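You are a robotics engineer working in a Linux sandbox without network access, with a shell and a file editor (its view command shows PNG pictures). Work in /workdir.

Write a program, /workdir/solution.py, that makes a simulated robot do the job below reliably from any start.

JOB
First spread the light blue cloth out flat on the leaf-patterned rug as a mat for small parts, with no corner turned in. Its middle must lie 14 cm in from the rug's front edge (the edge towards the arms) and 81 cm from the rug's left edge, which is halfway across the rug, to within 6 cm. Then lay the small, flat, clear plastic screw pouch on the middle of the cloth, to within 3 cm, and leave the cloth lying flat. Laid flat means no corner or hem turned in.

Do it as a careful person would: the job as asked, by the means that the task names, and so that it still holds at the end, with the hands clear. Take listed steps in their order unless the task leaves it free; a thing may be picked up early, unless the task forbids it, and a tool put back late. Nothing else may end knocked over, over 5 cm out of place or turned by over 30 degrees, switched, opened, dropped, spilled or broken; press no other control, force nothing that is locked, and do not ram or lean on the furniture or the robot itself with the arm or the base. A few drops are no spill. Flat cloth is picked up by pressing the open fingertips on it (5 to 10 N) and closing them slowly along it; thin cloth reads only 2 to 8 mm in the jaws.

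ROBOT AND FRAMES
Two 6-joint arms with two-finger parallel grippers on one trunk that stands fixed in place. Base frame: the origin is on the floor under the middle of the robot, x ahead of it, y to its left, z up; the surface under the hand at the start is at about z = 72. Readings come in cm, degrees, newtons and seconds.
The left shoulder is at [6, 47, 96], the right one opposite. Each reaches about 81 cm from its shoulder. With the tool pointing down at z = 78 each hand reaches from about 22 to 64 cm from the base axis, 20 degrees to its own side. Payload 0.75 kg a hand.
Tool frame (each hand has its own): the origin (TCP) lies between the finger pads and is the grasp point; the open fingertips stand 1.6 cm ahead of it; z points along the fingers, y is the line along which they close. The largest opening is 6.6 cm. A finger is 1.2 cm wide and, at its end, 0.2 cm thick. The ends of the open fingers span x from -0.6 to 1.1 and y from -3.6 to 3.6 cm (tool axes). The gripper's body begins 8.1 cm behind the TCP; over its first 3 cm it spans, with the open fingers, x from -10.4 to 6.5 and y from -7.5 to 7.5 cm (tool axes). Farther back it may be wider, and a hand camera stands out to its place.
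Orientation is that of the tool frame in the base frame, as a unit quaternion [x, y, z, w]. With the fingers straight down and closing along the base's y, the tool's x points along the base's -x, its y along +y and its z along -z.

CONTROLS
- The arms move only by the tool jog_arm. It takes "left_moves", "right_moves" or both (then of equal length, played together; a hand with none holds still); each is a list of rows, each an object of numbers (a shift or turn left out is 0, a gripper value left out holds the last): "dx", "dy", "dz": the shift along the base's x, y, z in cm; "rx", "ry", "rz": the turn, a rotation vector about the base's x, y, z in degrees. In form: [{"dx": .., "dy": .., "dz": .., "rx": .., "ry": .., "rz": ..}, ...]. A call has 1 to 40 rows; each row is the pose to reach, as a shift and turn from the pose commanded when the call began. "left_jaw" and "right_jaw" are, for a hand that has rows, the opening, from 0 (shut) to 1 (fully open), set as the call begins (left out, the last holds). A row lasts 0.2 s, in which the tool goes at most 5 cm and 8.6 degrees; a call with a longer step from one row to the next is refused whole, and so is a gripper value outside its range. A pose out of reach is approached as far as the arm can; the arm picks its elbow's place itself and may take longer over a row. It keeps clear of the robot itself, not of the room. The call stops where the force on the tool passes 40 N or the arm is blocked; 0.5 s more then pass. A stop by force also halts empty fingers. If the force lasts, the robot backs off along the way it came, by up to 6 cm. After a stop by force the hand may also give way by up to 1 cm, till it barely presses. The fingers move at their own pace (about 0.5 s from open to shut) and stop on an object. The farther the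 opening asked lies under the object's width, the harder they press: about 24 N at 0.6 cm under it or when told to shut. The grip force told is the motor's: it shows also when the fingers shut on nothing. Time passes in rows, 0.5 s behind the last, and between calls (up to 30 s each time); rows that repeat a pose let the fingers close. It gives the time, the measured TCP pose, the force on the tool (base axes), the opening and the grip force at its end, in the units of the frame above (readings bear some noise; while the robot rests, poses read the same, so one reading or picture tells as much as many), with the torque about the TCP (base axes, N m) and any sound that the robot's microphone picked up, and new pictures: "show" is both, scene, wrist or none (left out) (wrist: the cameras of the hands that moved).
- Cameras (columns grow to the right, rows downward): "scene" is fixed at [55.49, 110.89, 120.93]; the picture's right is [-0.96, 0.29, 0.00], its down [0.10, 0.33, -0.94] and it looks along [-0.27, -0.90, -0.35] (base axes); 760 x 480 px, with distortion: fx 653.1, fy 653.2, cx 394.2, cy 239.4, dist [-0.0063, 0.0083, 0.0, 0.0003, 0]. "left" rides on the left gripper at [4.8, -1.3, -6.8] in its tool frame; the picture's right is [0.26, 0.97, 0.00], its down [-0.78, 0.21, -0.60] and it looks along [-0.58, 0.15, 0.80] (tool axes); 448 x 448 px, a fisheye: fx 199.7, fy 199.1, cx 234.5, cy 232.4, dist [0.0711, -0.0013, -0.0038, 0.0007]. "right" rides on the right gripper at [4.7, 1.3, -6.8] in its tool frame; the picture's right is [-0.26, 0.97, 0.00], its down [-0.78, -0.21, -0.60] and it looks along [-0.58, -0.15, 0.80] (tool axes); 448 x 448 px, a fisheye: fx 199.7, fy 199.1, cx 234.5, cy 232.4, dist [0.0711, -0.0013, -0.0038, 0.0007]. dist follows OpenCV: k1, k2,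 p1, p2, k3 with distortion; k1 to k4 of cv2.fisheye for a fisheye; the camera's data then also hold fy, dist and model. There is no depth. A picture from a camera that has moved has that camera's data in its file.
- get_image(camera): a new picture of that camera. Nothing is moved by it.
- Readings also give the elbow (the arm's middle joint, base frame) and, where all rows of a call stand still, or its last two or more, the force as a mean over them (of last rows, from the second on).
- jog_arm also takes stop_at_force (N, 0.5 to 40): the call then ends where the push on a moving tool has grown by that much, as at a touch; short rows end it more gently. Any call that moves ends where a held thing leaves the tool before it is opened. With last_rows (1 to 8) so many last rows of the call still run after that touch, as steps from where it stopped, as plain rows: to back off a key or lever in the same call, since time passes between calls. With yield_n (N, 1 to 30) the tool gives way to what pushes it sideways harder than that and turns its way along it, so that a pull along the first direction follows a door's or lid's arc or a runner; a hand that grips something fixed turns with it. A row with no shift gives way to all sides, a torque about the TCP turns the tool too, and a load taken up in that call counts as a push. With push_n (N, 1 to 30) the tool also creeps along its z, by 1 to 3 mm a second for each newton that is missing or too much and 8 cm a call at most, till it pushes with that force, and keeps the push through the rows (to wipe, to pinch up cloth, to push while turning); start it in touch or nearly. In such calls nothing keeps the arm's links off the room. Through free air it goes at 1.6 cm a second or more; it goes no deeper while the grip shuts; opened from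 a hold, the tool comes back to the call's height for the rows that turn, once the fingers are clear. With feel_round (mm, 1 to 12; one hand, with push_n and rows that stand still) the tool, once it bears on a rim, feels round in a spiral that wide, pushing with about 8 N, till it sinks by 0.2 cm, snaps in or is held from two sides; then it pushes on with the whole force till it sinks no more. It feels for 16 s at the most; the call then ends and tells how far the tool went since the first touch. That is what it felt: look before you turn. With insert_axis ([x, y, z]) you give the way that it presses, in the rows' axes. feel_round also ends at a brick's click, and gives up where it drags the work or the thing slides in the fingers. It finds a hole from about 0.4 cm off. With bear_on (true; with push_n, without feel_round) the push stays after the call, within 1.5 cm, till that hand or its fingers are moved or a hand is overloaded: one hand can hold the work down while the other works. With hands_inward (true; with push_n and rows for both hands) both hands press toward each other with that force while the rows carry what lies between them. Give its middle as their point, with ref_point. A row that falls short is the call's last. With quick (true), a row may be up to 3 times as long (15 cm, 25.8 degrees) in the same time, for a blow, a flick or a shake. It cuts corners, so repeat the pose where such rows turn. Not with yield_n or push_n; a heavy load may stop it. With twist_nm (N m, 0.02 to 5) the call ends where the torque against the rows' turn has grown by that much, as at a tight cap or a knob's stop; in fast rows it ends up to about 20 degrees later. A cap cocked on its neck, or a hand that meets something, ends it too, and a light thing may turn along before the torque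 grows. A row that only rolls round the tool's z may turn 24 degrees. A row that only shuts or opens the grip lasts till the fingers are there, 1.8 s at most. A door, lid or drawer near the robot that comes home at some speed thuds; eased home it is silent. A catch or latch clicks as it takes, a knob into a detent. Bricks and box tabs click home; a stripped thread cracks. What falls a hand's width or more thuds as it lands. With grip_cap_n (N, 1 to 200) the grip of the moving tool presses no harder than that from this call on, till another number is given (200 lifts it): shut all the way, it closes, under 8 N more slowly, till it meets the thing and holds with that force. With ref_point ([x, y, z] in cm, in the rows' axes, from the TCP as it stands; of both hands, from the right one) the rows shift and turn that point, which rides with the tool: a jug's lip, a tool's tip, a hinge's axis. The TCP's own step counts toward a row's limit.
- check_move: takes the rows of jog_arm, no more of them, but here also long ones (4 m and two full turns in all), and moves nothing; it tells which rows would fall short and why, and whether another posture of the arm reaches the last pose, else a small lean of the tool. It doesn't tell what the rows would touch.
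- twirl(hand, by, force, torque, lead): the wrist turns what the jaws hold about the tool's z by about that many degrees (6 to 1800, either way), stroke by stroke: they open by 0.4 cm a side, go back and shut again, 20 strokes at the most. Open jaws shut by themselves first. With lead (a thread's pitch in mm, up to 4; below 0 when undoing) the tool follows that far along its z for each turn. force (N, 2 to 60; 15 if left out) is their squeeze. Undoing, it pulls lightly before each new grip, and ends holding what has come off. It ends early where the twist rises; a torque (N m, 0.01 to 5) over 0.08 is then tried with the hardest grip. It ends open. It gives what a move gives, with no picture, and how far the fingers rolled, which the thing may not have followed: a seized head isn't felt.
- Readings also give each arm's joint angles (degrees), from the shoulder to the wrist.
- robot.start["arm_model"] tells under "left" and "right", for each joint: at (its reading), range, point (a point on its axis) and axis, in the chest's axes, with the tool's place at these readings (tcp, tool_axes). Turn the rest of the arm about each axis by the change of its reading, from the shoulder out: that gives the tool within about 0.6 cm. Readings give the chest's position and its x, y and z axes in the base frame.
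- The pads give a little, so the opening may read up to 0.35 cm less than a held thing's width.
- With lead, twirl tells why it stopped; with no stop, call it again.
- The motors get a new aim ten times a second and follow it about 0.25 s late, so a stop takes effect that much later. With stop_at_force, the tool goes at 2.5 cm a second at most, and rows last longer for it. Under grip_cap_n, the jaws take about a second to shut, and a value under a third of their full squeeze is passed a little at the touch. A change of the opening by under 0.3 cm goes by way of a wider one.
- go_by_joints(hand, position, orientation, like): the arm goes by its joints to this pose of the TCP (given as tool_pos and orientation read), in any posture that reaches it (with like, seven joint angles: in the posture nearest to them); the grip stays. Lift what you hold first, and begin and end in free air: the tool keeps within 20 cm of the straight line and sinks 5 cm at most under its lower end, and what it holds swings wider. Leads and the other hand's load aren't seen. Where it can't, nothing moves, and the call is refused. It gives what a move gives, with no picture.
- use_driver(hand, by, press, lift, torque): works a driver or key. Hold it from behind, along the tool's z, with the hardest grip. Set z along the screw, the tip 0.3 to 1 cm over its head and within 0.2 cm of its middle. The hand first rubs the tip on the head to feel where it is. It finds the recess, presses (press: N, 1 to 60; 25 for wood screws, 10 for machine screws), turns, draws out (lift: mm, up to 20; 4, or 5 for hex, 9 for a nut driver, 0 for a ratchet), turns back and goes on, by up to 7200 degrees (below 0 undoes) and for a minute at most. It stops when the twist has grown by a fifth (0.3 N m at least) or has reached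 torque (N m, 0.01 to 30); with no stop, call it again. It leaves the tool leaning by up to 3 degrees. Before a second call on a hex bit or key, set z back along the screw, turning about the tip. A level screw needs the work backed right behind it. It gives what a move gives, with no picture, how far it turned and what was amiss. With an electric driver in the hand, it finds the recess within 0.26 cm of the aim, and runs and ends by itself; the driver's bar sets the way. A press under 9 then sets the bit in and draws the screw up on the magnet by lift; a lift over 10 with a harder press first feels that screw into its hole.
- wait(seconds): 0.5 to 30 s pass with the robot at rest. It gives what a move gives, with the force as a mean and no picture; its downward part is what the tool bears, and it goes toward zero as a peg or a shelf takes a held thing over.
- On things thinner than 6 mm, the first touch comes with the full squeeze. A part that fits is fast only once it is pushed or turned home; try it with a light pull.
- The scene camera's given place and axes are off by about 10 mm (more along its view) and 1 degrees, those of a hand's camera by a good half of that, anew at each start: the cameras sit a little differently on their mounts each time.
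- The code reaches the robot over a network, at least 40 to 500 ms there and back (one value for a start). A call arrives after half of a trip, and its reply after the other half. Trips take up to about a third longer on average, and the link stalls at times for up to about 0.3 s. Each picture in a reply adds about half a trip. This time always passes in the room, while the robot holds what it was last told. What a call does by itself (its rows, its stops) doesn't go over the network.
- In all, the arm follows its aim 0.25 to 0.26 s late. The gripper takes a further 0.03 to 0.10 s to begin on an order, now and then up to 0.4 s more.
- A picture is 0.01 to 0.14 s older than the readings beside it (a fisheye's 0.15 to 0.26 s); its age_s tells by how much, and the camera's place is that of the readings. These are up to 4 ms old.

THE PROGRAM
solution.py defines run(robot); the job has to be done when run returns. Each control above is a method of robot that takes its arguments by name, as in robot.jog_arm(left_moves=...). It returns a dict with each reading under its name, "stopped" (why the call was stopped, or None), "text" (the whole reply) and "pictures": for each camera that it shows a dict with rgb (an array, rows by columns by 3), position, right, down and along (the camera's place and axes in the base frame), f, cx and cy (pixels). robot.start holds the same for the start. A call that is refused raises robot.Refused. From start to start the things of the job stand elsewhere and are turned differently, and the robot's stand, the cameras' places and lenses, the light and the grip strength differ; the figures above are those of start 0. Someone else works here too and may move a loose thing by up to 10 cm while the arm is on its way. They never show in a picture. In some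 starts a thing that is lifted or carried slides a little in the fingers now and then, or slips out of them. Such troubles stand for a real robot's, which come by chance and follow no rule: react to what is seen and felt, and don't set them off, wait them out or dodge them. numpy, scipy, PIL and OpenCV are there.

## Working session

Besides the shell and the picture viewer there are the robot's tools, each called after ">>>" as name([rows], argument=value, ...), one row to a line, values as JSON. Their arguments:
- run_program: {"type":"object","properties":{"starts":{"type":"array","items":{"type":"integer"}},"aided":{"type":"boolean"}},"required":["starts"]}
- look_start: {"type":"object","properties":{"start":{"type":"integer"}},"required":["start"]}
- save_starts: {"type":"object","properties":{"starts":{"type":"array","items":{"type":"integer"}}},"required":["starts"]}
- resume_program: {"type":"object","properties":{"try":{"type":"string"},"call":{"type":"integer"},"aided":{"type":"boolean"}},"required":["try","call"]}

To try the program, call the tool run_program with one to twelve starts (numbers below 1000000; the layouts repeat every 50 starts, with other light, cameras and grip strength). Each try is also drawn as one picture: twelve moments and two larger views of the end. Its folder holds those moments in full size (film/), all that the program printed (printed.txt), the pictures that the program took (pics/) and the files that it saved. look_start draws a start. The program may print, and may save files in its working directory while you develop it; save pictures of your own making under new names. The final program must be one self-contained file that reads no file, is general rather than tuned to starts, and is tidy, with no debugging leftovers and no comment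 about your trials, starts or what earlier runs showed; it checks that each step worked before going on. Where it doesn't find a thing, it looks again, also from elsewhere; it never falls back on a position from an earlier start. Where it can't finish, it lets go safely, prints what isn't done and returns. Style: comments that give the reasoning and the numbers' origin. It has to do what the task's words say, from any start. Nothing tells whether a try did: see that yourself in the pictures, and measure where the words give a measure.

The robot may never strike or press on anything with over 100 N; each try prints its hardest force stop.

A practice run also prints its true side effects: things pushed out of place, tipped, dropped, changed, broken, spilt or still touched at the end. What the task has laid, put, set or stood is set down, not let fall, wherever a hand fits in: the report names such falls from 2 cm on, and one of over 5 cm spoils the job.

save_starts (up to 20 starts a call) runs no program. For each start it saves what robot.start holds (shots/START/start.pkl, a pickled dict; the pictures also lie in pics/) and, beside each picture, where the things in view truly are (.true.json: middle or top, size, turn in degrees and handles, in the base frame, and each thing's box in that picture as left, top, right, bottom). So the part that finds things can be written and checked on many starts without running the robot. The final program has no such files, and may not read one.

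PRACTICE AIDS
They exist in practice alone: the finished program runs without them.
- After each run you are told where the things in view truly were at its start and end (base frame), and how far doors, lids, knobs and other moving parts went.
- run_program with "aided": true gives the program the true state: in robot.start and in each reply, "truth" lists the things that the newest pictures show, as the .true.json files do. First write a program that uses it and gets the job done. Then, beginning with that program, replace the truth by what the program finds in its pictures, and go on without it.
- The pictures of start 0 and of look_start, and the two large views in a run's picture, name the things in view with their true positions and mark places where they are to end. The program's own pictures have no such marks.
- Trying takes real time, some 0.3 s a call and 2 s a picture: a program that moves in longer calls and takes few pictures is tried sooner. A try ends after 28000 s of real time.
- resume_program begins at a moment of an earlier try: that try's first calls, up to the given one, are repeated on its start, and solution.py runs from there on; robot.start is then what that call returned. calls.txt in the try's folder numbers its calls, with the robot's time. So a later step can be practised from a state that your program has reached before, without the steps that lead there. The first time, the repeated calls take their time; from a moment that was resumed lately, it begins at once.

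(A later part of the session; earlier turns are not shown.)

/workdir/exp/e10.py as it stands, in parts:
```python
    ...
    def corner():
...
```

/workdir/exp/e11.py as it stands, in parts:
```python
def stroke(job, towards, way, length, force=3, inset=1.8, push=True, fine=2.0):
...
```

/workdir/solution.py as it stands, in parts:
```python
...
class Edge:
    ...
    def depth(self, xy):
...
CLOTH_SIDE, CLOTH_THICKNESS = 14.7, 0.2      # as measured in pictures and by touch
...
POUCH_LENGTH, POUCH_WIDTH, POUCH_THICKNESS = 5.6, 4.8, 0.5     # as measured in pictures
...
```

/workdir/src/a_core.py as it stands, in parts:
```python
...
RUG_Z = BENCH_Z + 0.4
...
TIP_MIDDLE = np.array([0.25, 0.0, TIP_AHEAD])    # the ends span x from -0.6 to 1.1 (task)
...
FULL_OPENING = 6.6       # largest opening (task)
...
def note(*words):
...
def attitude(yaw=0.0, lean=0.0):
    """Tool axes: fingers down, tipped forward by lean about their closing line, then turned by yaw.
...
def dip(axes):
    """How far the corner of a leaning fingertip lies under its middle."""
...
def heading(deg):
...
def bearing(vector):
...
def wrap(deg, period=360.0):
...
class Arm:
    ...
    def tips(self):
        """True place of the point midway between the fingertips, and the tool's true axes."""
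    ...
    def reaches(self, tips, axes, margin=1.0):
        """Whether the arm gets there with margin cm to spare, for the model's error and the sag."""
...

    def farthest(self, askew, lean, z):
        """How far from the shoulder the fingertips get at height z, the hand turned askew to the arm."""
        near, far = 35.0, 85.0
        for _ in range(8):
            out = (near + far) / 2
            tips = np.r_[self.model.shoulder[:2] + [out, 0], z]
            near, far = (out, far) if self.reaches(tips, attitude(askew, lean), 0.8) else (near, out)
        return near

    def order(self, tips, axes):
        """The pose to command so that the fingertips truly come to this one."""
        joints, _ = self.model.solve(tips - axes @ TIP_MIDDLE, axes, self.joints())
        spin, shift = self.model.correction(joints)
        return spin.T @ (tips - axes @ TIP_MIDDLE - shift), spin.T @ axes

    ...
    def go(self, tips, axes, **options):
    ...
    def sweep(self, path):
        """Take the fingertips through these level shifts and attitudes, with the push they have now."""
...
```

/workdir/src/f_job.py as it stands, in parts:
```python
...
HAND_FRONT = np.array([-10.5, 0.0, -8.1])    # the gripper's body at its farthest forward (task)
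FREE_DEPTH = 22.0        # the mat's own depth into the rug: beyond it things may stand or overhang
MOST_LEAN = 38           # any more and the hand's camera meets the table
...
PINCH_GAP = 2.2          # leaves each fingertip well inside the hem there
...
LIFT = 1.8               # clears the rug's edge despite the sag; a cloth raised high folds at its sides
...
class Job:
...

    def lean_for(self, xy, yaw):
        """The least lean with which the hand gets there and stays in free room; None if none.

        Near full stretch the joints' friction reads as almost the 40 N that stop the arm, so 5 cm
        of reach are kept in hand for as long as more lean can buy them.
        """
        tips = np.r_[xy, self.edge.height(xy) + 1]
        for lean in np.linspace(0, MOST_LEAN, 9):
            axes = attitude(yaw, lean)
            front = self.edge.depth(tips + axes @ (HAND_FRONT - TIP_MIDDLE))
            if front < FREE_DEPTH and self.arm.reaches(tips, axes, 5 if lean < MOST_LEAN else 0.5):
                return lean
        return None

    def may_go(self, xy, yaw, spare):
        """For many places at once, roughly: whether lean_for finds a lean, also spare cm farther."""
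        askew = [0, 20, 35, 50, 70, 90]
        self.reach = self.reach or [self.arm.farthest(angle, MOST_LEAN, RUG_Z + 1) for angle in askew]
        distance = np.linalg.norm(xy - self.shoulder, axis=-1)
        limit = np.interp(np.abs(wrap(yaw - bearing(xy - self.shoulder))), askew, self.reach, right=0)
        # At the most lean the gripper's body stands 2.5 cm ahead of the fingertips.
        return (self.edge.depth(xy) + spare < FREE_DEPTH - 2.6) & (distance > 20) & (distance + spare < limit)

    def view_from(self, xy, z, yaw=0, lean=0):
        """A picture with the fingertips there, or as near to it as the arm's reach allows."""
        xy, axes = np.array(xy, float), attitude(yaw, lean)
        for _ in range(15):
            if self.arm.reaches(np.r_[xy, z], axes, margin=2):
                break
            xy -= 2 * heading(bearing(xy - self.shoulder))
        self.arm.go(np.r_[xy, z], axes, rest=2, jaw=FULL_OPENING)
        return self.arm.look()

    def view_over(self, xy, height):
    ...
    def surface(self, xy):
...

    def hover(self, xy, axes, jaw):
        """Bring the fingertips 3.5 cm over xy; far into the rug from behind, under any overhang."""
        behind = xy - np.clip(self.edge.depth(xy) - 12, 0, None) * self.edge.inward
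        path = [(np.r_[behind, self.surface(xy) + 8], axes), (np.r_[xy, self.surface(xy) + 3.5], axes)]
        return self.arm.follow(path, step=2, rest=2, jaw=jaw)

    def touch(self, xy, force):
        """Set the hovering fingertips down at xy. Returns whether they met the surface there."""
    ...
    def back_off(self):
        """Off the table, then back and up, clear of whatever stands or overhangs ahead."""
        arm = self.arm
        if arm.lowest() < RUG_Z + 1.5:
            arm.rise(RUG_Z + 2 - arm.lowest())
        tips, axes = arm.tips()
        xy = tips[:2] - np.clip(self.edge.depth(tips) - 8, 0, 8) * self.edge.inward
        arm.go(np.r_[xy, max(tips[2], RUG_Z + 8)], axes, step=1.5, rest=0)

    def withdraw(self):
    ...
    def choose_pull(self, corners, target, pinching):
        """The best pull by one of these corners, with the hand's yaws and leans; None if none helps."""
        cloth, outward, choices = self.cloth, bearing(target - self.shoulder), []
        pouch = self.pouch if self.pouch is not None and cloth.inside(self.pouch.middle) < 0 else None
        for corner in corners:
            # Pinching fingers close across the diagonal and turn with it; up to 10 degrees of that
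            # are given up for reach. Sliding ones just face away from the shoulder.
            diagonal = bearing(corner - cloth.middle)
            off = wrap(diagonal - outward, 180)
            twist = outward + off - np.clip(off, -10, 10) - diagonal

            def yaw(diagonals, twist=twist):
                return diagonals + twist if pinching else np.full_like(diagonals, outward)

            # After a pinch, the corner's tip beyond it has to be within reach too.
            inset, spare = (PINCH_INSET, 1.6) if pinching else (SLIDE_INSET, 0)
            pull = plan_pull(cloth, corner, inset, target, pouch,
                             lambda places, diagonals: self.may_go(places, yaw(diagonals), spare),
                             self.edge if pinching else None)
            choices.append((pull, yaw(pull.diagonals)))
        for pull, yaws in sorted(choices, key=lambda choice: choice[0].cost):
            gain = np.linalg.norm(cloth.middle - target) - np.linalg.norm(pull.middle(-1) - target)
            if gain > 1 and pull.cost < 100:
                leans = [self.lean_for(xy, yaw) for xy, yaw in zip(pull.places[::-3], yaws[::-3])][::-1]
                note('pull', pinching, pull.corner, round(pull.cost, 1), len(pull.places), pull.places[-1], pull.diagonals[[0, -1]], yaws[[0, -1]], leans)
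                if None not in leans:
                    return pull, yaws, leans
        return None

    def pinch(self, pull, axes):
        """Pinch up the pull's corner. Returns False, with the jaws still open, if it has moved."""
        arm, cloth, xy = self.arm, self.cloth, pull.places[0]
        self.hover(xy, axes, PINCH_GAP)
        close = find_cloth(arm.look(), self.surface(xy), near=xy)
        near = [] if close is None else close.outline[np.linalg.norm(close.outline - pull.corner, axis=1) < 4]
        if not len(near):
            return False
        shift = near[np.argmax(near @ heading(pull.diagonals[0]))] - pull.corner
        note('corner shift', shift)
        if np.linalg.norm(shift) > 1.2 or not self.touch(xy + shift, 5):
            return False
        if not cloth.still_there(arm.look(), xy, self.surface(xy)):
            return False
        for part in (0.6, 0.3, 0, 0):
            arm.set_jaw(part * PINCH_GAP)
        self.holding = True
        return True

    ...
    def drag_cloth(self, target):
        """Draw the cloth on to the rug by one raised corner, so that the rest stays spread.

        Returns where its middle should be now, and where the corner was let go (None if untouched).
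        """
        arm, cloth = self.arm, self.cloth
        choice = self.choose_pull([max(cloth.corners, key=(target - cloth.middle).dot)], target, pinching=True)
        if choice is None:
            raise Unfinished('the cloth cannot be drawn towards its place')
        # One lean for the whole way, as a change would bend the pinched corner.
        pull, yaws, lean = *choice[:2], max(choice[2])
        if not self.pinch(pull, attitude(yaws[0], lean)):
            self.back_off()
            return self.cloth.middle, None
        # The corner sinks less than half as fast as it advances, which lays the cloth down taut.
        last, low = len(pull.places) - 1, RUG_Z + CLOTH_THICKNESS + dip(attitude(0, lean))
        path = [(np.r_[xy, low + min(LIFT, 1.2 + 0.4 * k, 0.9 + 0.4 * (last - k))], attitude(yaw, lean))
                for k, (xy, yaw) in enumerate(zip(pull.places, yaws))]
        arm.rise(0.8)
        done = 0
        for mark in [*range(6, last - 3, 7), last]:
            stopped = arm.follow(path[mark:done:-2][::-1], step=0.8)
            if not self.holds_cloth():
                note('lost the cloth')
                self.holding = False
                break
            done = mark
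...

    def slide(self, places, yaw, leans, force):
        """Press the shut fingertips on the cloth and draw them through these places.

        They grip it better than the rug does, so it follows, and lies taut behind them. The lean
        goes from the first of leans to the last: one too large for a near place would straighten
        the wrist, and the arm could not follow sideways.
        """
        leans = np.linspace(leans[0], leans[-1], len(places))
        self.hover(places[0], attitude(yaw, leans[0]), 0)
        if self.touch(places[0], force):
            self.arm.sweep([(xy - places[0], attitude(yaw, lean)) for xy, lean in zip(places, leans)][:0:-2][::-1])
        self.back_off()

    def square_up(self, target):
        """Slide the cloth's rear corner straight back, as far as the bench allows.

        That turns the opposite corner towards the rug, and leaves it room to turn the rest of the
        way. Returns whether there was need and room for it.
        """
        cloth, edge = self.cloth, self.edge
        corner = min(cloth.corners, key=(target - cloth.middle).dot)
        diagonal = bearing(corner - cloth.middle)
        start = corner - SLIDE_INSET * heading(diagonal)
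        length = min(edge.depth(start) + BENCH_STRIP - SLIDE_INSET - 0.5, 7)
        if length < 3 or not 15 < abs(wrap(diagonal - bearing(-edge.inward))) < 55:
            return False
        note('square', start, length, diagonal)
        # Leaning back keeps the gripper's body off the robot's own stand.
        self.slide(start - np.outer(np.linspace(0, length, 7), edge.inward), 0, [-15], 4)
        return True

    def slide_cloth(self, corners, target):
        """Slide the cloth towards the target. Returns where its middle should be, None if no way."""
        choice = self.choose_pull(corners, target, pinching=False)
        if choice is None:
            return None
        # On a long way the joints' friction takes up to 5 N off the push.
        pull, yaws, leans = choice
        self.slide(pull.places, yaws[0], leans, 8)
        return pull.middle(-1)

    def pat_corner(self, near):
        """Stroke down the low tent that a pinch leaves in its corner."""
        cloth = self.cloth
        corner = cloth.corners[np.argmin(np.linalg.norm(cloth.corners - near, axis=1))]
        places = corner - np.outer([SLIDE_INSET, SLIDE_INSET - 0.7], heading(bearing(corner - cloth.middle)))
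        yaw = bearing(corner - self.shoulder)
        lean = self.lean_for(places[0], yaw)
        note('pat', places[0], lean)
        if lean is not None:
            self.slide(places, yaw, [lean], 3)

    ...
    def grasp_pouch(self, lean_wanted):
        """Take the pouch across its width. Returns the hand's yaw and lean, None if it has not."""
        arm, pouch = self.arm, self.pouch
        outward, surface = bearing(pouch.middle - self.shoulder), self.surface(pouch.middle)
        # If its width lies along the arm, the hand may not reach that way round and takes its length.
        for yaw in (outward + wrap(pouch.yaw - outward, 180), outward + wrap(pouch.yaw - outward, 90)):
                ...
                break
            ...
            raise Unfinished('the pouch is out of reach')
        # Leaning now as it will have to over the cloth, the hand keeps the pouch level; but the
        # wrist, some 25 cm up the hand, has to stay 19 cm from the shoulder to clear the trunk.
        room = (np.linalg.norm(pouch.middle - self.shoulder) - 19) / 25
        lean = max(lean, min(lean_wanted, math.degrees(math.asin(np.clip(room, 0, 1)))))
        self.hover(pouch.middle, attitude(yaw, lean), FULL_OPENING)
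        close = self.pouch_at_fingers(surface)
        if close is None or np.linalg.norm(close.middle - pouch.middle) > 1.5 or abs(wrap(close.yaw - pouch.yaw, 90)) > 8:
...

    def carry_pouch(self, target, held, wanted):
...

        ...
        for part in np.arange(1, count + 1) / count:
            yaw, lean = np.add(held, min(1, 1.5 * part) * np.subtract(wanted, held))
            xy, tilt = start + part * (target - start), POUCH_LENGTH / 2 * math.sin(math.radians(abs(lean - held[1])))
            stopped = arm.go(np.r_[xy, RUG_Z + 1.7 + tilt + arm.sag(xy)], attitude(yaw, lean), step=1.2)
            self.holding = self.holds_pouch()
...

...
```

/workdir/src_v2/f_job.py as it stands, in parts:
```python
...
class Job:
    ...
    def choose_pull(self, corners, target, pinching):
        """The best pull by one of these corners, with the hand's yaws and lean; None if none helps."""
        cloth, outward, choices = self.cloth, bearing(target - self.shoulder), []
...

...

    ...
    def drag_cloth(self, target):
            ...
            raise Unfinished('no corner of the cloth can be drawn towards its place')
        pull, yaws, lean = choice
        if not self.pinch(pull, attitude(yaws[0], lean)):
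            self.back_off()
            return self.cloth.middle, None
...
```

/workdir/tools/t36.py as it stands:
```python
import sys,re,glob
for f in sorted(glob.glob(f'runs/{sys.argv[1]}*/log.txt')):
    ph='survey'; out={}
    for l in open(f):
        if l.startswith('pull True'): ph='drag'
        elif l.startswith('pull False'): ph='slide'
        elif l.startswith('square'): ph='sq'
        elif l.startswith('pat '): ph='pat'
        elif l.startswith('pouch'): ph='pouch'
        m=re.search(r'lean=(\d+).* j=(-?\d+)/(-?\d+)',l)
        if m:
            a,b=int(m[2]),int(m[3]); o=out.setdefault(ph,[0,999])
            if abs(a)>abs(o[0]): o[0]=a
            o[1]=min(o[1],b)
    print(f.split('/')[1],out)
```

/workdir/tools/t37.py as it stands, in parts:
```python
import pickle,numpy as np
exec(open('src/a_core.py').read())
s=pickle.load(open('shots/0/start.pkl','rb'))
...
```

```bash
cd /workdir && cp -r src src_v3 && python3 - <<'E'
import re
p='src/f_job.py'; s=open(p).read()
def rep(a,b):
    global s
    assert s.count(a)==1,(s.count(a),a)
    s=s.replace(a,b)
rep('''    def lean_for(self, xy, yaw):
''','''    def most_lean(self, xy):
        """The most lean that leaves the wrist bent by 10 degrees, with the fingertips at xy.

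        By the arm's model the hand comes in line with the forearm at 0.8 degrees of lean for each
        cm beyond 9.5 from the shoulder. There the wrist would have to spin to follow sideways.
        """
        return np.clip(0.8 * (np.linalg.norm(xy - self.shoulder, axis=-1) - 17), 0, MOST_LEAN)

    def hand(self, xy, yaw, lean):
        """The tool's axes with this lean, or with as much of it as the wrist allows at xy."""
        return attitude(yaw, min(lean, self.most_lean(xy)))

    def lean_for(self, xy, yaw):
''')
rep('''        tips = np.r_[xy, self.edge.height(xy) + 1]
        for lean in np.linspace(0, MOST_LEAN, 9):
''','''        tips, most = np.r_[xy, self.edge.height(xy) + 1], self.most_lean(xy)
        for lean in np.linspace(0, most, 9):
''')
rep("5 if lean < MOST_LEAN else 0.5","5 if lean < most else 0.5")
rep('''        askew = [0, 20, 35, 50, 70, 90]
        self.reach = self.reach or [self.arm.farthest(angle, MOST_LEAN, RUG_Z + 1) for angle in askew]
        distance = np.linalg.norm(xy - self.shoulder, axis=-1)
        limit = np.interp(np.abs(wrap(yaw - bearing(xy - self.shoulder))), askew, self.reach, right=0)
        # At the most lean the gripper's body stands 2.5 cm ahead of the fingertips.
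        return (self.edge.depth(xy) + spare < FREE_DEPTH - 2.6) & (distance > 20) & (distance + spare < limit)
''','''        askew = [0, 20, 35, 50, 70, 90]
        self.reach = self.reach or [self.farthest(angle) for angle in askew]
        distance = np.linalg.norm(xy - self.shoulder, axis=-1)
        limit = np.interp(np.abs(wrap(yaw - bearing(xy - self.shoulder))), askew, self.reach, right=0)
        ahead = heading(self.most_lean(xy)) @ ((HAND_FRONT - TIP_MIDDLE)[::2] * [-1, 1])
        return (self.edge.depth(xy) + ahead + spare < FREE_DEPTH) & (distance > 20) & (distance + spare < limit)

    def farthest(self, askew):
        """How far from the shoulder the fingertips get on the rug, the hand turned askew to the arm."""
        near, far = 35.0, 85.0
        for _ in range(8):
            out = (near + far) / 2
            xy = self.shoulder + [out, 0]
            reached = self.arm.reaches(np.r_[xy, RUG_Z + 1], self.hand(xy, askew, MOST_LEAN), 0.8)
            near, far = (out, far) if reached else (near, out)
        return near
''')
rep('''    def hover(self, xy, axes, jaw):''','''    def hover(self, xy, yaw, lean, jaw):''')
rep('''        path = [(np.r_[behind, self.surface(xy) + 8], axes), (np.r_[xy, self.surface(xy) + 3.5], axes)]
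''','''        path = [(np.r_[place, self.surface(xy) + height], self.hand(place, yaw, lean))
                for place, height in ((behind, 8), (xy, 3.5))]
''')
rep('''        arm.go(np.r_[xy, max(tips[2], RUG_Z + 8)], axes, step=1.5, rest=0)
''','''        yaw = bearing(axes[:2, 1]) - 90
        lean = math.degrees(math.asin(axes[:2, 2] @ heading(yaw)))
        arm.go(np.r_[xy, max(tips[2], RUG_Z + 8)], self.hand(xy, yaw, lean), step=1.5, rest=0)
''')
rep("with the hand's yaws and leans; None","with the hand's yaws and lean; None")
rep('''[::-1]
                note('pull\'''','''
                note('pull\'''')
rep("return pull, yaws, leans\n","return pull, yaws, max(leans)\n")
rep("def pinch(self, pull, axes):","def pinch(self, pull, yaw, lean):")
rep("self.hover(xy, axes, PINCH_GAP)","self.hover(xy, yaw, lean, PINCH_GAP)")
rep('''        # One lean for the whole way, as a change would bend the pinched corner.
        pull, yaws, lean = *choice[:2], max(choice[2])
        if not self.pinch(pull, attitude(yaws[0], lean)):
''','''        pull, yaws, lean = choice
        if not self.pinch(pull, yaws[0], lean):
''')
rep('''        last, low = len(pull.places) - 1, RUG_Z + CLOTH_THICKNESS + dip(attitude(0, lean))
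        path = [(np.r_[xy, low + min(LIFT, 1.2 + 0.4 * k, 0.9 + 0.4 * (last - k))], attitude(yaw, lean))
                for k, (xy, yaw) in enumerate(zip(pull.places, yaws))]
''','''        last, path = len(pull.places) - 1, []
        for k, (xy, yaw) in enumerate(zip(pull.places, yaws)):
            axes, lift = self.hand(xy, yaw, lean), min(LIFT, 1.2 + 0.4 * k, 0.9 + 0.4 * (last - k))
            path.append((np.r_[xy, RUG_Z + CLOTH_THICKNESS + dip(axes) + lift], axes))
''')
rep("def slide(self, places, yaw, leans, force):","def slide(self, places, yaw, lean, force):")
rep('''        They grip it better than the rug does, so it follows, and lies taut behind them. The lean
        goes from the first of leans to the last: one too large for a near place would straighten
        the wrist, and the arm could not follow sideways.
        """
        leans = np.linspace(leans[0], leans[-1], len(places))
        self.hover(places[0], attitude(yaw, leans[0]), 0)
        if self.touch(places[0], force):
            self.arm.sweep([(xy - places[0], attitude(yaw, lean)) for xy, lean in zip(places, leans)][:0:-2][::-1])
''','''        They grip it better than the rug does, so it follows, and lies taut behind them.
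        """
        self.hover(places[0], yaw, lean, 0)
        if self.touch(places[0], force):
            self.arm.sweep([(xy - places[0], self.hand(xy, yaw, lean)) for xy in places[:0:-2][::-1]])
''')
rep("0, [-15], 4)","0, -15, 4)")
rep('''        # Leaning back keeps the gripper's body off the robot's own stand.
''','''        # Leaning back gains 3 cm before the arm, keeping clear of its own stand, ends the stroke.
''')
rep('''        pull, yaws, leans = choice
        self.slide(pull.places, yaws[0], leans, 8)''','''        pull, yaws, lean = choice
        self.slide(pull.places, yaws[0], lean, 8)''')
rep("self.slide(places, yaw, [lean], 3)","self.slide(places, yaw, lean, 3)")
rep('''        # Leaning now as it will have to over the cloth, the hand keeps the pouch level; but the
        # wrist, some 25 cm up the hand, has to stay 19 cm from the shoulder to clear the trunk.
        room = (np.linalg.norm(pouch.middle - self.shoulder) - 19) / 25
        lean = max(lean, min(lean_wanted, math.degrees(math.asin(np.clip(room, 0, 1)))))
        self.hover(pouch.middle, attitude(yaw, lean), FULL_OPENING)
''','''        # The nearer the lean is now to the one needed over the cloth, the less the pouch is tilted.
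        lean = min(max(lean, lean_wanted), self.most_lean(pouch.middle))
        self.hover(pouch.middle, yaw, lean, FULL_OPENING)
''')
rep('''            yaw, lean = np.add(held, min(1, 1.5 * part) * np.subtract(wanted, held))
            xy, tilt = start + part * (target - start), POUCH_LENGTH / 2 * math.sin(math.radians(abs(lean - held[1])))
''','''            xy = start + part * (target - start)
            yaw, lean = np.add(held, min(1, 1.5 * part) * np.subtract(wanted, held))
            lean = min(lean, self.most_lean(xy))
            tilt = POUCH_LENGTH / 2 * math.sin(math.radians(abs(lean - held[1])))
''')
open(p,'w').write(s)
p='src/a_core.py'; s=open(p).read()
i=s.index('    def farthest('); j=s.index('    def order(')
s=s[:i]+s[j:]
open(p,'w').write(s)
E
cat src/*.py exp/dbg.py exp/v.py > solution.py; python3 -c "import solution" ; rm -f log.txt; cat tools/t35.py
```

```text
exec(open('tools/off.py').read())
def mk(m,deg):
    c=[m+10.39*heading(deg+90*k) for k in range(4)]
    o=np.concatenate([np.linspace(c[k],c[(k+1)%4],50,endpoint=False) for k in range(4)]); return Cloth(o,True)
for st,sx,sy in ((1,0,5),(16,0,-5),(24,-10,-5),(17,-5,0)):
    r=FR(); r.start=pickle.load(open(f'shots/{st}/start.pkl','rb')); J=Job(r); J.edge=Edge(np.array([[54.6+sx,0],[54.6+sx,10.]])); m=np.array([42.2+sx,-23.2+sy]); J.goal=m+[26.5,-12.1]
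    for back in (5.4,):
        d=138.;p=m+9*heading(d)
        for k in range(int(back*10)): p=p+[-0.1,0]; d+=np.degrees(0.1*np.sin(np.radians(180-d))/12)
        J.cloth=mk(p-9*heading(d),d)
        pull,yaws,lean=J.choose_pull([J.cloth.corners[np.argmax(J.cloth.corners@(J.goal-m))]],J.goal-[2,0],True)
        dep=J.edge.depth(pull.places); k=np.argmax(dep>0)
        print(st,back,'mid',J.cloth.middle-m,'end-goal',pull.middle(-1)-J.goal,'diag from crossing',pull.diagonals[k::3].round())
        J.cloth=mk(pull.middle(-1),pull.diagonals[-1]); p2,_,_=J.choose_pull(J.cloth.corners,J.goal-[2,0],False); print('   then',p2.middle(-1)-J.goal)
```

>>> run_program(starts=[1,12,24,5,7,9,10,11], aided=true)

```text
start 1: the program ran to its end; ended at 278 s after 149 calls; force stops 0; side effects: none; picture: runs/022_start1/film.png
truly, at the start (base frame, cm): microfibre cloth middle [42.2, -18.2, 72.1]; rug front top [66.0, -17.0, 72.4], turned -90.0 degrees; screw bag middle [29.5, -55.0, 72.2], turned 67.0 degrees; computer mouse middle [70.4, -60.9, 74.1], turned -94.0 degrees
truly, at the end (base frame, cm): microfibre cloth middle [67.2, -29.0, 72.5]; rug front top [66.0, -17.0, 72.4], turned -90.0 degrees; screw bag middle [67.4, -28.8, 72.8], turned -165.0 degrees; blue brush middle [32.0, 41.3, 72.3], turned -82.0 degrees; plastic spudger middle [36.0, 41.0, 72.2], turned -94.0 degrees; alcohol pad middle [44.0, 40.0, 73.4], turned -90.0 degrees; computer mouse middle [70.4, -60.9, 74.1], turned -94.0 degrees
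truly, parts that move: laptop lid turns from 0 (shut) to 130 (open) degrees: -0 at the start, -0 to -0 on the way, -0 at the end; near controller right stick turns from -22 (shut) to 22 (open) degrees: -0 at the start, -0 to -0 on the way, -0 at the end; near controller left stick turns from -22 (shut) to 22 (open) degrees: -0 at the start, -0 to -0 on the way, -0 at the end; fan rotor turns from 0 (shut) to 360 (open) degrees: -0 at the start, -0 to -0 on the way, -0 at the end
Done: the cloth lies flat on the rug, with the pouch on its middle.

start 12: the program ran to its end; ended at 244 s after 134 calls; force stops 0; side effects: none; picture: runs/022_start12/film.png
truly, at the start (base frame, cm): microfibre cloth middle [37.1, -28.2, 72.1]; rug front top [61.0, -27.0, 72.4], turned -90.0 degrees; screw bag middle [40.3, -43.9, 72.2], turned 47.0 degrees; blue brush middle [27.0, 31.3, 72.3], turned -82.0 degrees; alcohol pad middle [39.0, 30.0, 73.4], turned -90.0 degrees; plastic spudger middle [31.0, 31.0, 72.2], turned -94.0 degrees; dropper cap middle [69.3, 8.8, 78.9], turned 0.0 degrees
truly, at the end (base frame, cm): microfibre cloth middle [63.2, -40.0, 72.5]; rug front top [61.0, -27.0, 72.4], turned -90.0 degrees; screw bag middle [63.0, -40.1, 72.8], turned 7.0 degrees; alcohol pad middle [39.0, 30.0, 73.4], turned -90.0 degrees; plastic spudger middle [31.0, 31.0, 72.2], turned -94.0 degrees; blue brush middle [27.0, 31.3, 72.3], turned -82.0 degrees; star pillow middle [56.3, 54.5, 75.5]; computer mouse middle [65.4, -70.9, 74.1], turned -94.0 degrees
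truly, parts that move: laptop lid turns from 0 (shut) to 130 (open) degrees: -0 at the start, -0 to -0 on the way, -0 at the end; near controller right stick turns from -22 (shut) to 22 (open) degrees: -0 at the start, -0 to -0 on the way, -0 at the end; near controller left stick turns from -22 (shut) to 22 (open) degrees: -0 at the start, -0 to -0 on the way, -0 at the end; fan rotor turns from 0 (shut) to 360 (open) degrees: -0 at the start, -0 to -0 on the way, -0 at the end
Done: the cloth lies flat on the rug, with the pouch on its middle.

start 24: the program ran to its end; ended at 202 s after 130 calls; force stops 0; side effects: none; picture: runs/022_start24/film.png
truly, at the start (base frame, cm): microfibre cloth middle [32.2, -28.2, 72.1]; rug front top [56.0, -27.0, 72.4], turned -90.0 degrees; screw bag middle [26.6, -50.7, 72.2], turned -86.0 degrees; alcohol pad middle [34.0, 30.0, 73.4], turned -90.0 degrees; blue brush middle [22.0, 31.3, 72.3], turned -82.0 degrees; plastic spudger middle [26.0, 31.0, 72.2], turned -94.0 degrees; dropper cap middle [64.3, 8.8, 78.9], turned 0.0 degrees; oil bottle middle [64.3, 8.8, 75.5], turned 0.0 degrees
truly, at the end (base frame, cm): microfibre cloth middle [57.8, -39.8, 72.5]; rug front top [56.0, -27.0, 72.4], turned -90.0 degrees; screw bag middle [57.3, -39.7, 72.8], turned 9.0 degrees; alcohol pad middle [34.0, 30.0, 73.4], turned -90.0 degrees; plastic spudger middle [26.0, 31.0, 72.2], turned -94.0 degrees; blue brush middle [22.0, 31.3, 72.3], turned -82.0 degrees; computer mouse middle [60.4, -70.9, 74.1], turned -94.0 degrees; star pillow middle [51.3, 54.5, 75.5]
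truly, parts that move: laptop lid turns from 0 (shut) to 130 (open) degrees: -0 at the start, -0 to -0 on the way, -0 at the end; fan rotor turns from 0 (shut) to 360 (open) degrees: -0 at the start, -0 to -0 on the way, -0 at the end; near controller right stick turns from -22 (shut) to 22 (open) degrees: -0 at the start, -0 to -0 on the way, -0 at the end; near controller left stick turns from -22 (shut) to 22 (open) degrees: -0 at the start, -0 to -0 on the way, -0 at the end
Done: the cloth lies flat on the rug, with the pouch on its middle.

start 5: the program ran to its end; ended at 251 s after 162 calls; force stops 0; side effects: none; picture: runs/022_start5/film.png
truly, at the start (base frame, cm): microfibre cloth middle [37.1, -28.2, 72.1]; rug front top [61.0, -27.0, 72.4], turned -90.0 degrees; screw bag middle [25.8, -51.2, 72.2], turned 104.0 degrees; blue brush middle [27.0, 31.3, 72.3], turned -82.0 degrees; alcohol pad middle [39.0, 30.0, 73.4], turned -90.0 degrees; plastic spudger middle [31.0, 31.0, 72.2], turned -94.0 degrees; dropper cap middle [69.3, 8.8, 78.9], turned 0.0 degrees
truly, at the end (base frame, cm): microfibre cloth middle [61.9, -40.7, 72.5]; rug front top [61.0, -27.0, 72.4], turned -90.0 degrees; screw bag middle [61.3, -40.7, 72.8], turned -173.0 degrees; alcohol pad middle [39.0, 30.0, 73.4], turned -90.0 degrees; plastic spudger middle [31.0, 31.0, 72.2], turned -94.0 degrees; blue brush middle [27.0, 31.3, 72.3], turned -82.0 degrees; computer mouse middle [65.4, -70.9, 74.1], turned -94.0 degrees; star pillow middle [56.3, 54.5, 75.5]
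truly, parts that move: laptop lid turns from 0 (shut) to 130 (open) degrees: -0 at the start, -0 to -0 on the way, -0 at the end; near controller right stick turns from -22 (shut) to 22 (open) degrees: -0 at the start, -0 to -0 on the way, -0 at the end; near controller left stick turns from -22 (shut) to 22 (open) degrees: -0 at the start, -0 to -0 on the way, -0 at the end; board power button slides from 0 (shut) to 1 (open) mm: -0 at the start, -0 to -0 on the way, -0 at the end; right fan screw turns from 0 (shut) to 1800 (open) degrees: -0 at the start, -0 to -0 on the way, -0 at the end; fan rotor turns from 0 (shut) to 360 (open) degrees: -0 at the start, -0 to -0 on the way, -0 at the end
Done: the cloth lies flat on the rug, with the pouch on its middle.

start 7: the program ran to its end; ended at 236 s after 132 calls; force stops 0; side effects: none; picture: runs/022_start7/film.png
truly, at the start (base frame, cm): microfibre cloth middle [37.2, -23.2, 72.1]; rug front top [61.0, -22.0, 72.4], turned -90.0 degrees; screw bag middle [44.1, -40.8, 72.2], turned 113.0 degrees; alcohol pad middle [39.0, 35.0, 73.4], turned -90.0 degrees; dropper cap middle [69.3, 13.8, 78.9], turned 0.0 degrees; blue brush middle [27.0, 36.3, 72.3], turned -82.0 degrees; plastic spudger middle [31.0, 36.0, 72.2], turned -94.0 degrees; oil bottle middle [69.3, 13.8, 75.5], turned 0.0 degrees
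truly, at the end (base frame, cm): microfibre cloth middle [62.7, -35.9, 72.5]; rug front top [61.0, -22.0, 72.4], turned -90.0 degrees; screw bag middle [62.1, -35.9, 72.8], turned -167.0 degrees; alcohol pad middle [39.0, 35.0, 73.4], turned -90.0 degrees; plastic spudger middle [31.0, 36.0, 72.2], turned -94.0 degrees; blue brush middle [27.0, 36.3, 72.3], turned -82.0 degrees; computer mouse middle [65.4, -65.9, 74.1], turned -94.0 degrees; star pillow middle [56.3, 59.5, 75.5]
truly, parts that move: laptop lid turns from 0 (shut) to 130 (open) degrees: -0 at the start, -0 to -0 on the way, -0 at the end; near controller right stick turns from -22 (shut) to 22 (open) degrees: -0 at the start, -0 to -0 on the way, -0 at the end; near controller left stick turns from -22 (shut) to 22 (open) degrees: -0 at the start, -0 to -0 on the way, -0 at the end; fan rotor turns from 0 (shut) to 360 (open) degrees: -0 at the start, -0 to -0 on the way, -0 at the end
Done: the cloth lies flat on the rug, with the pouch on its middle.

start 9: the program ran to its end; ended at 238 s after 148 calls; force stops 0; side effects: none; picture: runs/022_start9/film.png
truly, at the start (base frame, cm): microfibre cloth middle [37.2, -28.2, 72.1]; rug front top [61.0, -27.0, 72.4], turned -90.0 degrees; screw bag middle [42.6, -60.2, 72.2], turned 97.0 degrees; alcohol pad middle [39.0, 30.0, 73.4], turned -90.0 degrees; plastic spudger middle [31.0, 31.0, 72.2], turned -94.0 degrees; blue brush middle [27.0, 31.3, 72.3], turned -82.0 degrees; dropper cap middle [69.3, 8.8, 78.9], turned 0.0 degrees; oil bottle middle [69.3, 8.8, 75.5], turned 0.0 degrees
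truly, at the end (base frame, cm): microfibre cloth middle [62.7, -40.0, 72.5]; rug front top [61.0, -27.0, 72.4], turned -90.0 degrees; screw bag middle [62.8, -40.2, 72.8], turned -173.0 degrees; alcohol pad middle [39.0, 30.0, 73.4], turned -90.0 degrees; plastic spudger middle [31.0, 31.0, 72.2], turned -94.0 degrees; blue brush middle [27.0, 31.3, 72.3], turned -82.0 degrees; computer mouse middle [65.4, -70.9, 74.1], turned -94.0 degrees; star pillow middle [56.3, 54.5, 75.5]
truly, parts that move: laptop lid turns from 0 (shut) to 130 (open) degrees: -0 at the start, -0 to -0 on the way, -0 at the end; near controller right stick turns from -22 (shut) to 22 (open) degrees: -0 at the start, -0 to -0 on the way, -0 at the end; near controller left stick turns from -22 (shut) to 22 (open) degrees: -0 at the start, -0 to -0 on the way, -0 at the end; board power button slides from 0 (shut) to 1 (open) mm: -0 at the start, -0 to -0 on the way, -0 at the end; fan rotor turns from 0 (shut) to 360 (open) degrees: -0 at the start, -0 to -0 on the way, -0 at the end
Done: the cloth lies flat on the rug, with the pouch on its middle.

start 10: the program ran to its end; ended at 227 s after 137 calls; force stops 0; side effects: none; picture: runs/022_start10/film.png
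truly, at the start (base frame, cm): microfibre cloth middle [37.2, -18.2, 72.1]; rug front top [61.0, -17.0, 72.4], turned -90.0 degrees; screw bag middle [33.6, -57.0, 72.2], turned -33.0 degrees; dropper cap middle [69.3, 18.8, 78.9], turned 0.0 degrees; oil bottle middle [69.3, 18.8, 75.5], turned 0.0 degrees; alcohol pad middle [39.0, 40.0, 73.4], turned -90.0 degrees
truly, at the end (base frame, cm): microfibre cloth middle [62.5, -30.7, 72.5]; rug front top [61.0, -17.0, 72.4], turned -90.0 degrees; screw bag middle [62.2, -30.4, 72.8], turned 15.0 degrees; alcohol pad middle [39.0, 40.0, 73.4], turned -90.0 degrees; plastic spudger middle [31.0, 41.0, 72.2], turned -94.0 degrees; blue brush middle [27.0, 41.3, 72.3], turned -82.0 degrees; computer mouse middle [65.4, -60.9, 74.1], turned -94.0 degrees; solid state drive middle [37.0, -90.0, 72.7], turned -92.0 degrees
truly, parts that move: laptop lid turns from 0 (shut) to 130 (open) degrees: -0 at the start, -0 to -0 on the way, -0 at the end; board power button slides from 0 (shut) to 1 (open) mm: -0 at the start, -0 to -0 on the way, -0 at the end; near controller right stick turns from -22 (shut) to 22 (open) degrees: -0 at the start, -0 to -0 on the way, -0 at the end; fan rotor turns from 0 (shut) to 360 (open) degrees: -0 at the start, -0 to -0 on the way, -0 at the end; near controller left stick turns from -22 (shut) to 22 (open) degrees: -0 at the start, -0 to -0 on the way, -0 at the end
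Done: the cloth lies flat on the rug, with the pouch on its middle.

start 11: the program ran to its end; ended at 237 s after 125 calls; force stops 0; side effects: none; picture: runs/022_start11/film.png
truly, at the start (base frame, cm): microfibre cloth middle [37.2, -23.2, 72.1]; screw bag middle [33.2, -59.5, 72.2], turned 153.0 degrees; alcohol pad middle [39.0, 35.0, 73.4], turned -90.0 degrees; dropper cap middle [69.3, 13.8, 78.9], turned 0.0 degrees; plastic spudger middle [31.0, 36.0, 72.2], turned -94.0 degrees; blue brush middle [27.0, 36.3, 72.3], turned -82.0 degrees; oil bottle middle [69.3, 13.8, 75.5], turned 0.0 degrees
truly, at the end (base frame, cm): microfibre cloth middle [61.8, -34.4, 72.5]; alcohol pad middle [39.0, 35.0, 73.4], turned -90.0 degrees; plastic spudger middle [31.0, 36.0, 72.2], turned -94.0 degrees; blue brush middle [27.0, 36.3, 72.3], turned -82.0 degrees; computer mouse middle [65.4, -65.9, 74.1], turned -94.0 degrees; star pillow middle [56.3, 59.5, 75.5]
truly, parts that move: laptop lid turns from 0 (shut) to 130 (open) degrees: -0 at the start, -0 to -0 on the way, -0 at the end; board power button slides from 0 (shut) to 1 (open) mm: -0 at the start, -0 to -0 on the way, -0 at the end; front fan screw turns from 0 (shut) to 1800 (open) degrees: -0 at the start, -0 to -0 on the way, -0 at the end; right fan screw turns from 0 (shut) to 1800 (open) degrees: -0 at the start, -0 to -0 on the way, -0 at the end; near controller right stick turns from -22 (shut) to 22 (open) degrees: -0 at the start, -0 to -0 on the way, -0 at the end; near controller left stick turns from -22 (shut) to 22 (open) degrees: -0 at the start, -0 to -0 on the way, -0 at the end; fan rotor turns from 0 (shut) to 360 (open) degrees: -0 at the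 start, -0 to -0 on the way, -0 at the end
Done: the cloth lies flat on the rug, with the pouch on its middle.
```

```bash
cd /workdir && python3 tools/sum.py 022; python3 tools/t36.py 022; python3 tools/t33.py 022; tail -25 runs/022_start11/log.txt | cut -c1-220
```

```text
022_start1 t278 F31 cal 2 26 0.12 | cloth [-1.5  1.3] top 72.9 min 14.5 | bag 0.3 z72.8 | (0.2) Q (0.2) D (0.3) p (0.2) S (0.2) o o G4.76 x o (0.1) o | Done
022_start10 t227 F27 cal 2 19 0.16 | cloth [-1.2 -0.4] top 73.1 min 14.4 | bag 0.4 z72.8 | (0.5) Q (0.5) D (0.3) p (0.2) o G4.75 o (0.2) o | Done
022_start11 t237 F22 cal 2 20 0.12 | cloth [-1.9  0.9] top 73.0 min 14.3 | bag 0.7 z72.8 | (0.5) Q (0.2) D (0.6) p (0.3) o G4.76 o (0.4) o | Done
022_start12 t244 F24 cal 2 19 0.12 | cloth [-0.4  0.3] top 72.9 min 14.6 | bag 0.2 z72.8 | (0.5) Q (0.4) D (0.4) p (0.3) o G4.75 o (0.4) o | Done
022_start24 t202 F25 cal 2 18 0.13 | cloth [-0.9  0.5] top 73.0 min 14.5 | bag 0.5 z72.8 | (0.5) Q SHORT (0.4) D (0.3) p (0.2) o G4.71 o (0.4) o | Done
022_start5 t251 F23 cal 2 25 0.12 | cloth [-1.7 -0.4] top 72.8 min 14.4 | bag 0.6 z72.8 | (0.5) Q (0.4) D (0.3) p (0.2) o o G4.73 o (0.4) o | Done
022_start7 t236 F25 cal 2 27 0.12 | cloth [-1.  -0.6] top 73.0 min 14.5 | bag 0.6 z72.8 | (0.5) Q (0.4) D (0.3) p (0.4) o o G4.75 o (0.4) o | Done
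022_start9 t238 F22 cal 2 19 0.12 | cloth [-1.   0.3] top 72.9 min 14.5 | bag 0.2 z72.8 | (0.4) Q (0.4) D (0.2) p (0.2) o G4.75 SLIP o G4.75 o (0.2) o | Done
022_start1 {'survey': [-23, 22], 'sq': [20, 52], 'drag': [-37, 20], 'pat': [5, 19], 'slide': [30, 8], 'pouch': [-29, 13]}
022_start10 {'survey': [-24, 21], 'sq': [15, 48], 'drag': [-46, 20], 'pat': [-9, 21], 'pouch': [-19, 8]}
022_start11 {'survey': [-25, 20], 'sq': [20, 43], 'drag': [-39, 16], 'pat': [4, 28], 'pouch': [8, 10]}
022_start12 {'survey': [-27, 18], 'sq': [17, 41], 'drag': [-43, 16], 'pat': [-3, 24], 'pouch': [31, 22]}
022_start24 {'survey': [-42, 15], 'sq': [18, 40], 'drag': [-33, 23], 'pat': [-5, 25], 'pouch': [-17, 15]}
022_start5 {'survey': [-24, 21], 'sq': [16, 37], 'drag': [-42, 14], 'pat': [-5, 20], 'pouch': [-30, 7]}
022_start7 {'survey': [-26, 19], 'sq': [15, 46], 'drag': [-44, 20], 'pat': [-6, 32], 'pouch': [-22, 38]}
022_start9 {'survey': [-26, 20], 'sq': [18, 39], 'drag': [-39, 14], 'pat': [-3, 23], 'pouch': [-15, 30]}
022_start1  lean 0.0]  | z3.8 c1(-10.2 0.1) sl31 | z3.7 c1(-7.0 0.1) sl48 | end [14.5 14.4 14.7 14.8] 73.2 seen 0.3
022_start10  lean 0.0]  | z3.9 c1(-9.9 0.1) sl28 | z4.2 c1(-6.8 0.1) sl44 | end [14.5 14.7 14.8 14.3] 73.1 seen 0.3
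022_start11  lean 0.0]  | z3.2 c1(-10.1 0.1) sl32 | z3.5 c1(-6.5 0.1) sl47 | end [14.2 14.7 14.8 14.5] 73.2 seen 0.6
022_start12  lean 0.0]  | z3.2 c1(-9.7 0.1) sl33 | z3.6 c1(-6.2 0.1) sl47 | end [14.5 14.8 14.8 14.4] 73.2 seen 0.4
022_start24  lean 0.0]  | z3.0 c1(-8.5 0.1) sl31 | z2.8 c1(-4.9 0.1) sl46 | end [14.5 14.6 14.7 14.3] 73.1 seen 0.3
022_start5  lean 0.0]  | z2.9 c1(-10.9 0.1) sl34 | z3.0 c1(-7.5 0.1) sl51 | end [14.6 14.7 14.7 14.3] 72.9 seen 0.3
022_start7  lean 0.0]  | z3.9 c1(-9.7 0.1) sl29 | z4.3 c1(-6.0 0.1) sl43 | end [14.5 14.7 14.8 14.3] 73.2 seen 0.3
022_start9  lean 0.0]  | z3.5 c1(-9.8 0.1) sl29 | z3.7 c1(-6.1 0.1) sl44 | end [14.5 14.6 14.7 14.4] 73.1 seen 0.2
close {'middle': array([ 61.15, -36.16]), 'yaw': 9.462318, 'length': 5.819727, 'width': 5.277209, 'misfit': 1.191898}
    t=207 n=3 tips=[ 60.74 -36.16  73.48] low=73.42 lean=7 roll=0.3 yaw=11 lag=[-0.62 -0.21 -0.46] F=[-18.6  -3.7   5.2] w=4.77 j=4/52  
    t=208 n=2 tips=[ 60.73 -36.12  73.1 ] low=73.04 lean=7 roll=0.4 yaw=11 lag=[-0.62 -0.18 -0.44] F=[-19.2  -4.4   5.9] w=4.77 j=4/52  
    t=210 n=2 tips=[ 60.78 -36.09  72.8 ] low=72.73 lean=7 roll=0.4 yaw=11 lag=[-0.57 -0.16 -0.34] F=[-16.6  -3.3   5.9] w=4.77 j=4/52  
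    t=211 n=2 tips=[ 60.87 -36.09  72.73] low=72.66 lean=7 roll=0.2 yaw=12 lag=[-0.49 -0.16 -0.01] F=[-19.1  -3.2   8.8] w=4.77 j=4/51  
    t=212 n=2 tips=[ 61.11 -35.99  72.72] low=72.65 lean=8 roll=0.4 yaw=11 lag=[-0.26 -0.08 -0.01] F=[-8.  -1.7  5.7] w=5.15 j=4/51 {'jaw': 5.2} 
    t=214 n=2 tips=[ 61.12 -35.99  72.71] low=72.64 lean=8 roll=0.4 yaw=11 lag=[-0.25 -0.08 -0.02] F=[ 2.1 -0.1  6.7] w=5.45 j=4/50 {'jaw': 5.6} 
    t=215 n=2 tips=[ 61.13 -35.99  72.71] low=72.64 lean=8 roll=0.4 yaw=11 lag=[-0.24 -0.08 -0.02] F=[ 1.3 -0.4  7.7] w=5.89 j=4/50 {'jaw': 6.0} 
    shot 26 TRUE cloth [61.8, -34.5, 72.5] top 73.1 sides [14.5 14.5 14.1 14.3] z [72.5 72.5 72.6 72.8] TRUE bag [61.2, -34.7, 72.8] yaw -168.0 tilt 0
    t=218 n=10 tips=[ 61.5  -35.99  73.92] low=73.83 lean=9 roll=0.3 yaw=11 lag=[-1.22 -0.33 -2.79] F=[-2.3 -0.7 -7.2] w=5.97 j=4/51  
    t=219 n=3 tips=[ 61.81 -35.92  74.57] low=74.48 lean=10 roll=0.3 yaw=11 lag=[-1.14 -0.3  -2.8 ] F=[ 3.7  0.  -7.6] w=5.97 j=4/51  
    t=221 n=5 tips=[ 57.12 -36.28  78.39] low=78.32 lean=8 roll=0.2 yaw=11 lag=[-0.56 -0.3  -2.02] F=[19.9  3.4 -4.9] w=5.97 j=4/50  
    t=223 n=5 tips=[ 59.34 -34.85  83.88] low=83.74 lean=14 roll=-0.5 yaw=0 lag=[-0.68 -0.33 -2.53] F=[-2.2 -1.1 -8.5] w=6.59 j=-1/51 {'jaw': 6.6} 
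    shot 27 TRUE cloth [61.8, -34.4, 72.5] top 73.0 sides [14.5 14.6 14.4 14.3] z [72.5 72.5 72.6 73. ] TRUE bag [61.1, -34.5, 72.8] yaw -167.0 tilt 0
pouch {'middle': array([ 60.93, -35.92]), 'yaw': 11.309952, 'length': 5.7069793, 'width': 5.157855, 'misfit': 0.4648342}
    t=226 n=5 tips=[ 57.64 -34.67  90.51] low=90.37 lean=16 roll=-0.5 yaw=0 lag=[-0.13 -0.13 -1.89] F=[21.3  4.3 -0.7] w=6.59 j=-2/57 {'jaw': 6.6} 
    shot 28 TRUE cloth [61.8, -34.4, 72.5] top 73.0 sides [14.5 14.6 14.4 14.3] z [72.5 72.5 72.6 73. ] TRUE bag [61.1, -34.5, 72.8] yaw -167.0 tilt 0
SEEN [ 61.65 -35.72] 214 0.4 [1.1  0.53 1.16 0.22]
    t=228 n=5 tips=[ 59.53 -34.35  85.98] low=85.83 lean=17 roll=0.0 yaw=0 lag=[-0.51  0.06 -0.42] F=[-17.4  -3.9   0.8] w=6.59 j=-1/51 {'jaw': 6.6} 
    shot 29 TRUE cloth [61.8, -34.4, 72.5] top 73.0 sides [14.5 14.6 14.4 14.3] z [72.5 72.5 72.6 73. ] TRUE bag [61.1, -34.5, 72.8] yaw -167.0 tilt 0
pouch {'middle': array([ 60.89, -35.89]), 'yaw': 12.2005005, 'length': 5.7059813, 'width': 5.1538796, 'misfit': 0.4598608}
    t=230 n=2 tips=[ 57.4  -34.57  84.07] low=83.93 lean=15 roll=-0.4 yaw=1 lag=[-0.25 -0.17 -1.91] F=[20.3  4.5 -3.3] w=6.59 j=-1/49  
    t=233 n=11 tips=[ 34.19 -46.81  95.81] low=95.81 lean=0 roll=0.2 yaw=0 lag=[ 0.2   0.19 -0.19] F=[12.4  1.6  0.8] w=6.59 j=4/71  
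    t=235 n=4 tips=[ 35.94 -46.94  88.55] low=88.55 lean=1 roll=0.2 yaw=0 lag=[-0.08  0.07  0.56] F=[2.5 2.6 7.6] w=6.59 j=4/56  
    t=237 n=5 tips=[ 29.64 -46.93  78.26] low=78.03 lean=25 roll=0.1 yaw=0 lag=[-0.38  0.07  0.26] F=[-12.1   0.3   3. ] w=6.59 j=4/59  
```

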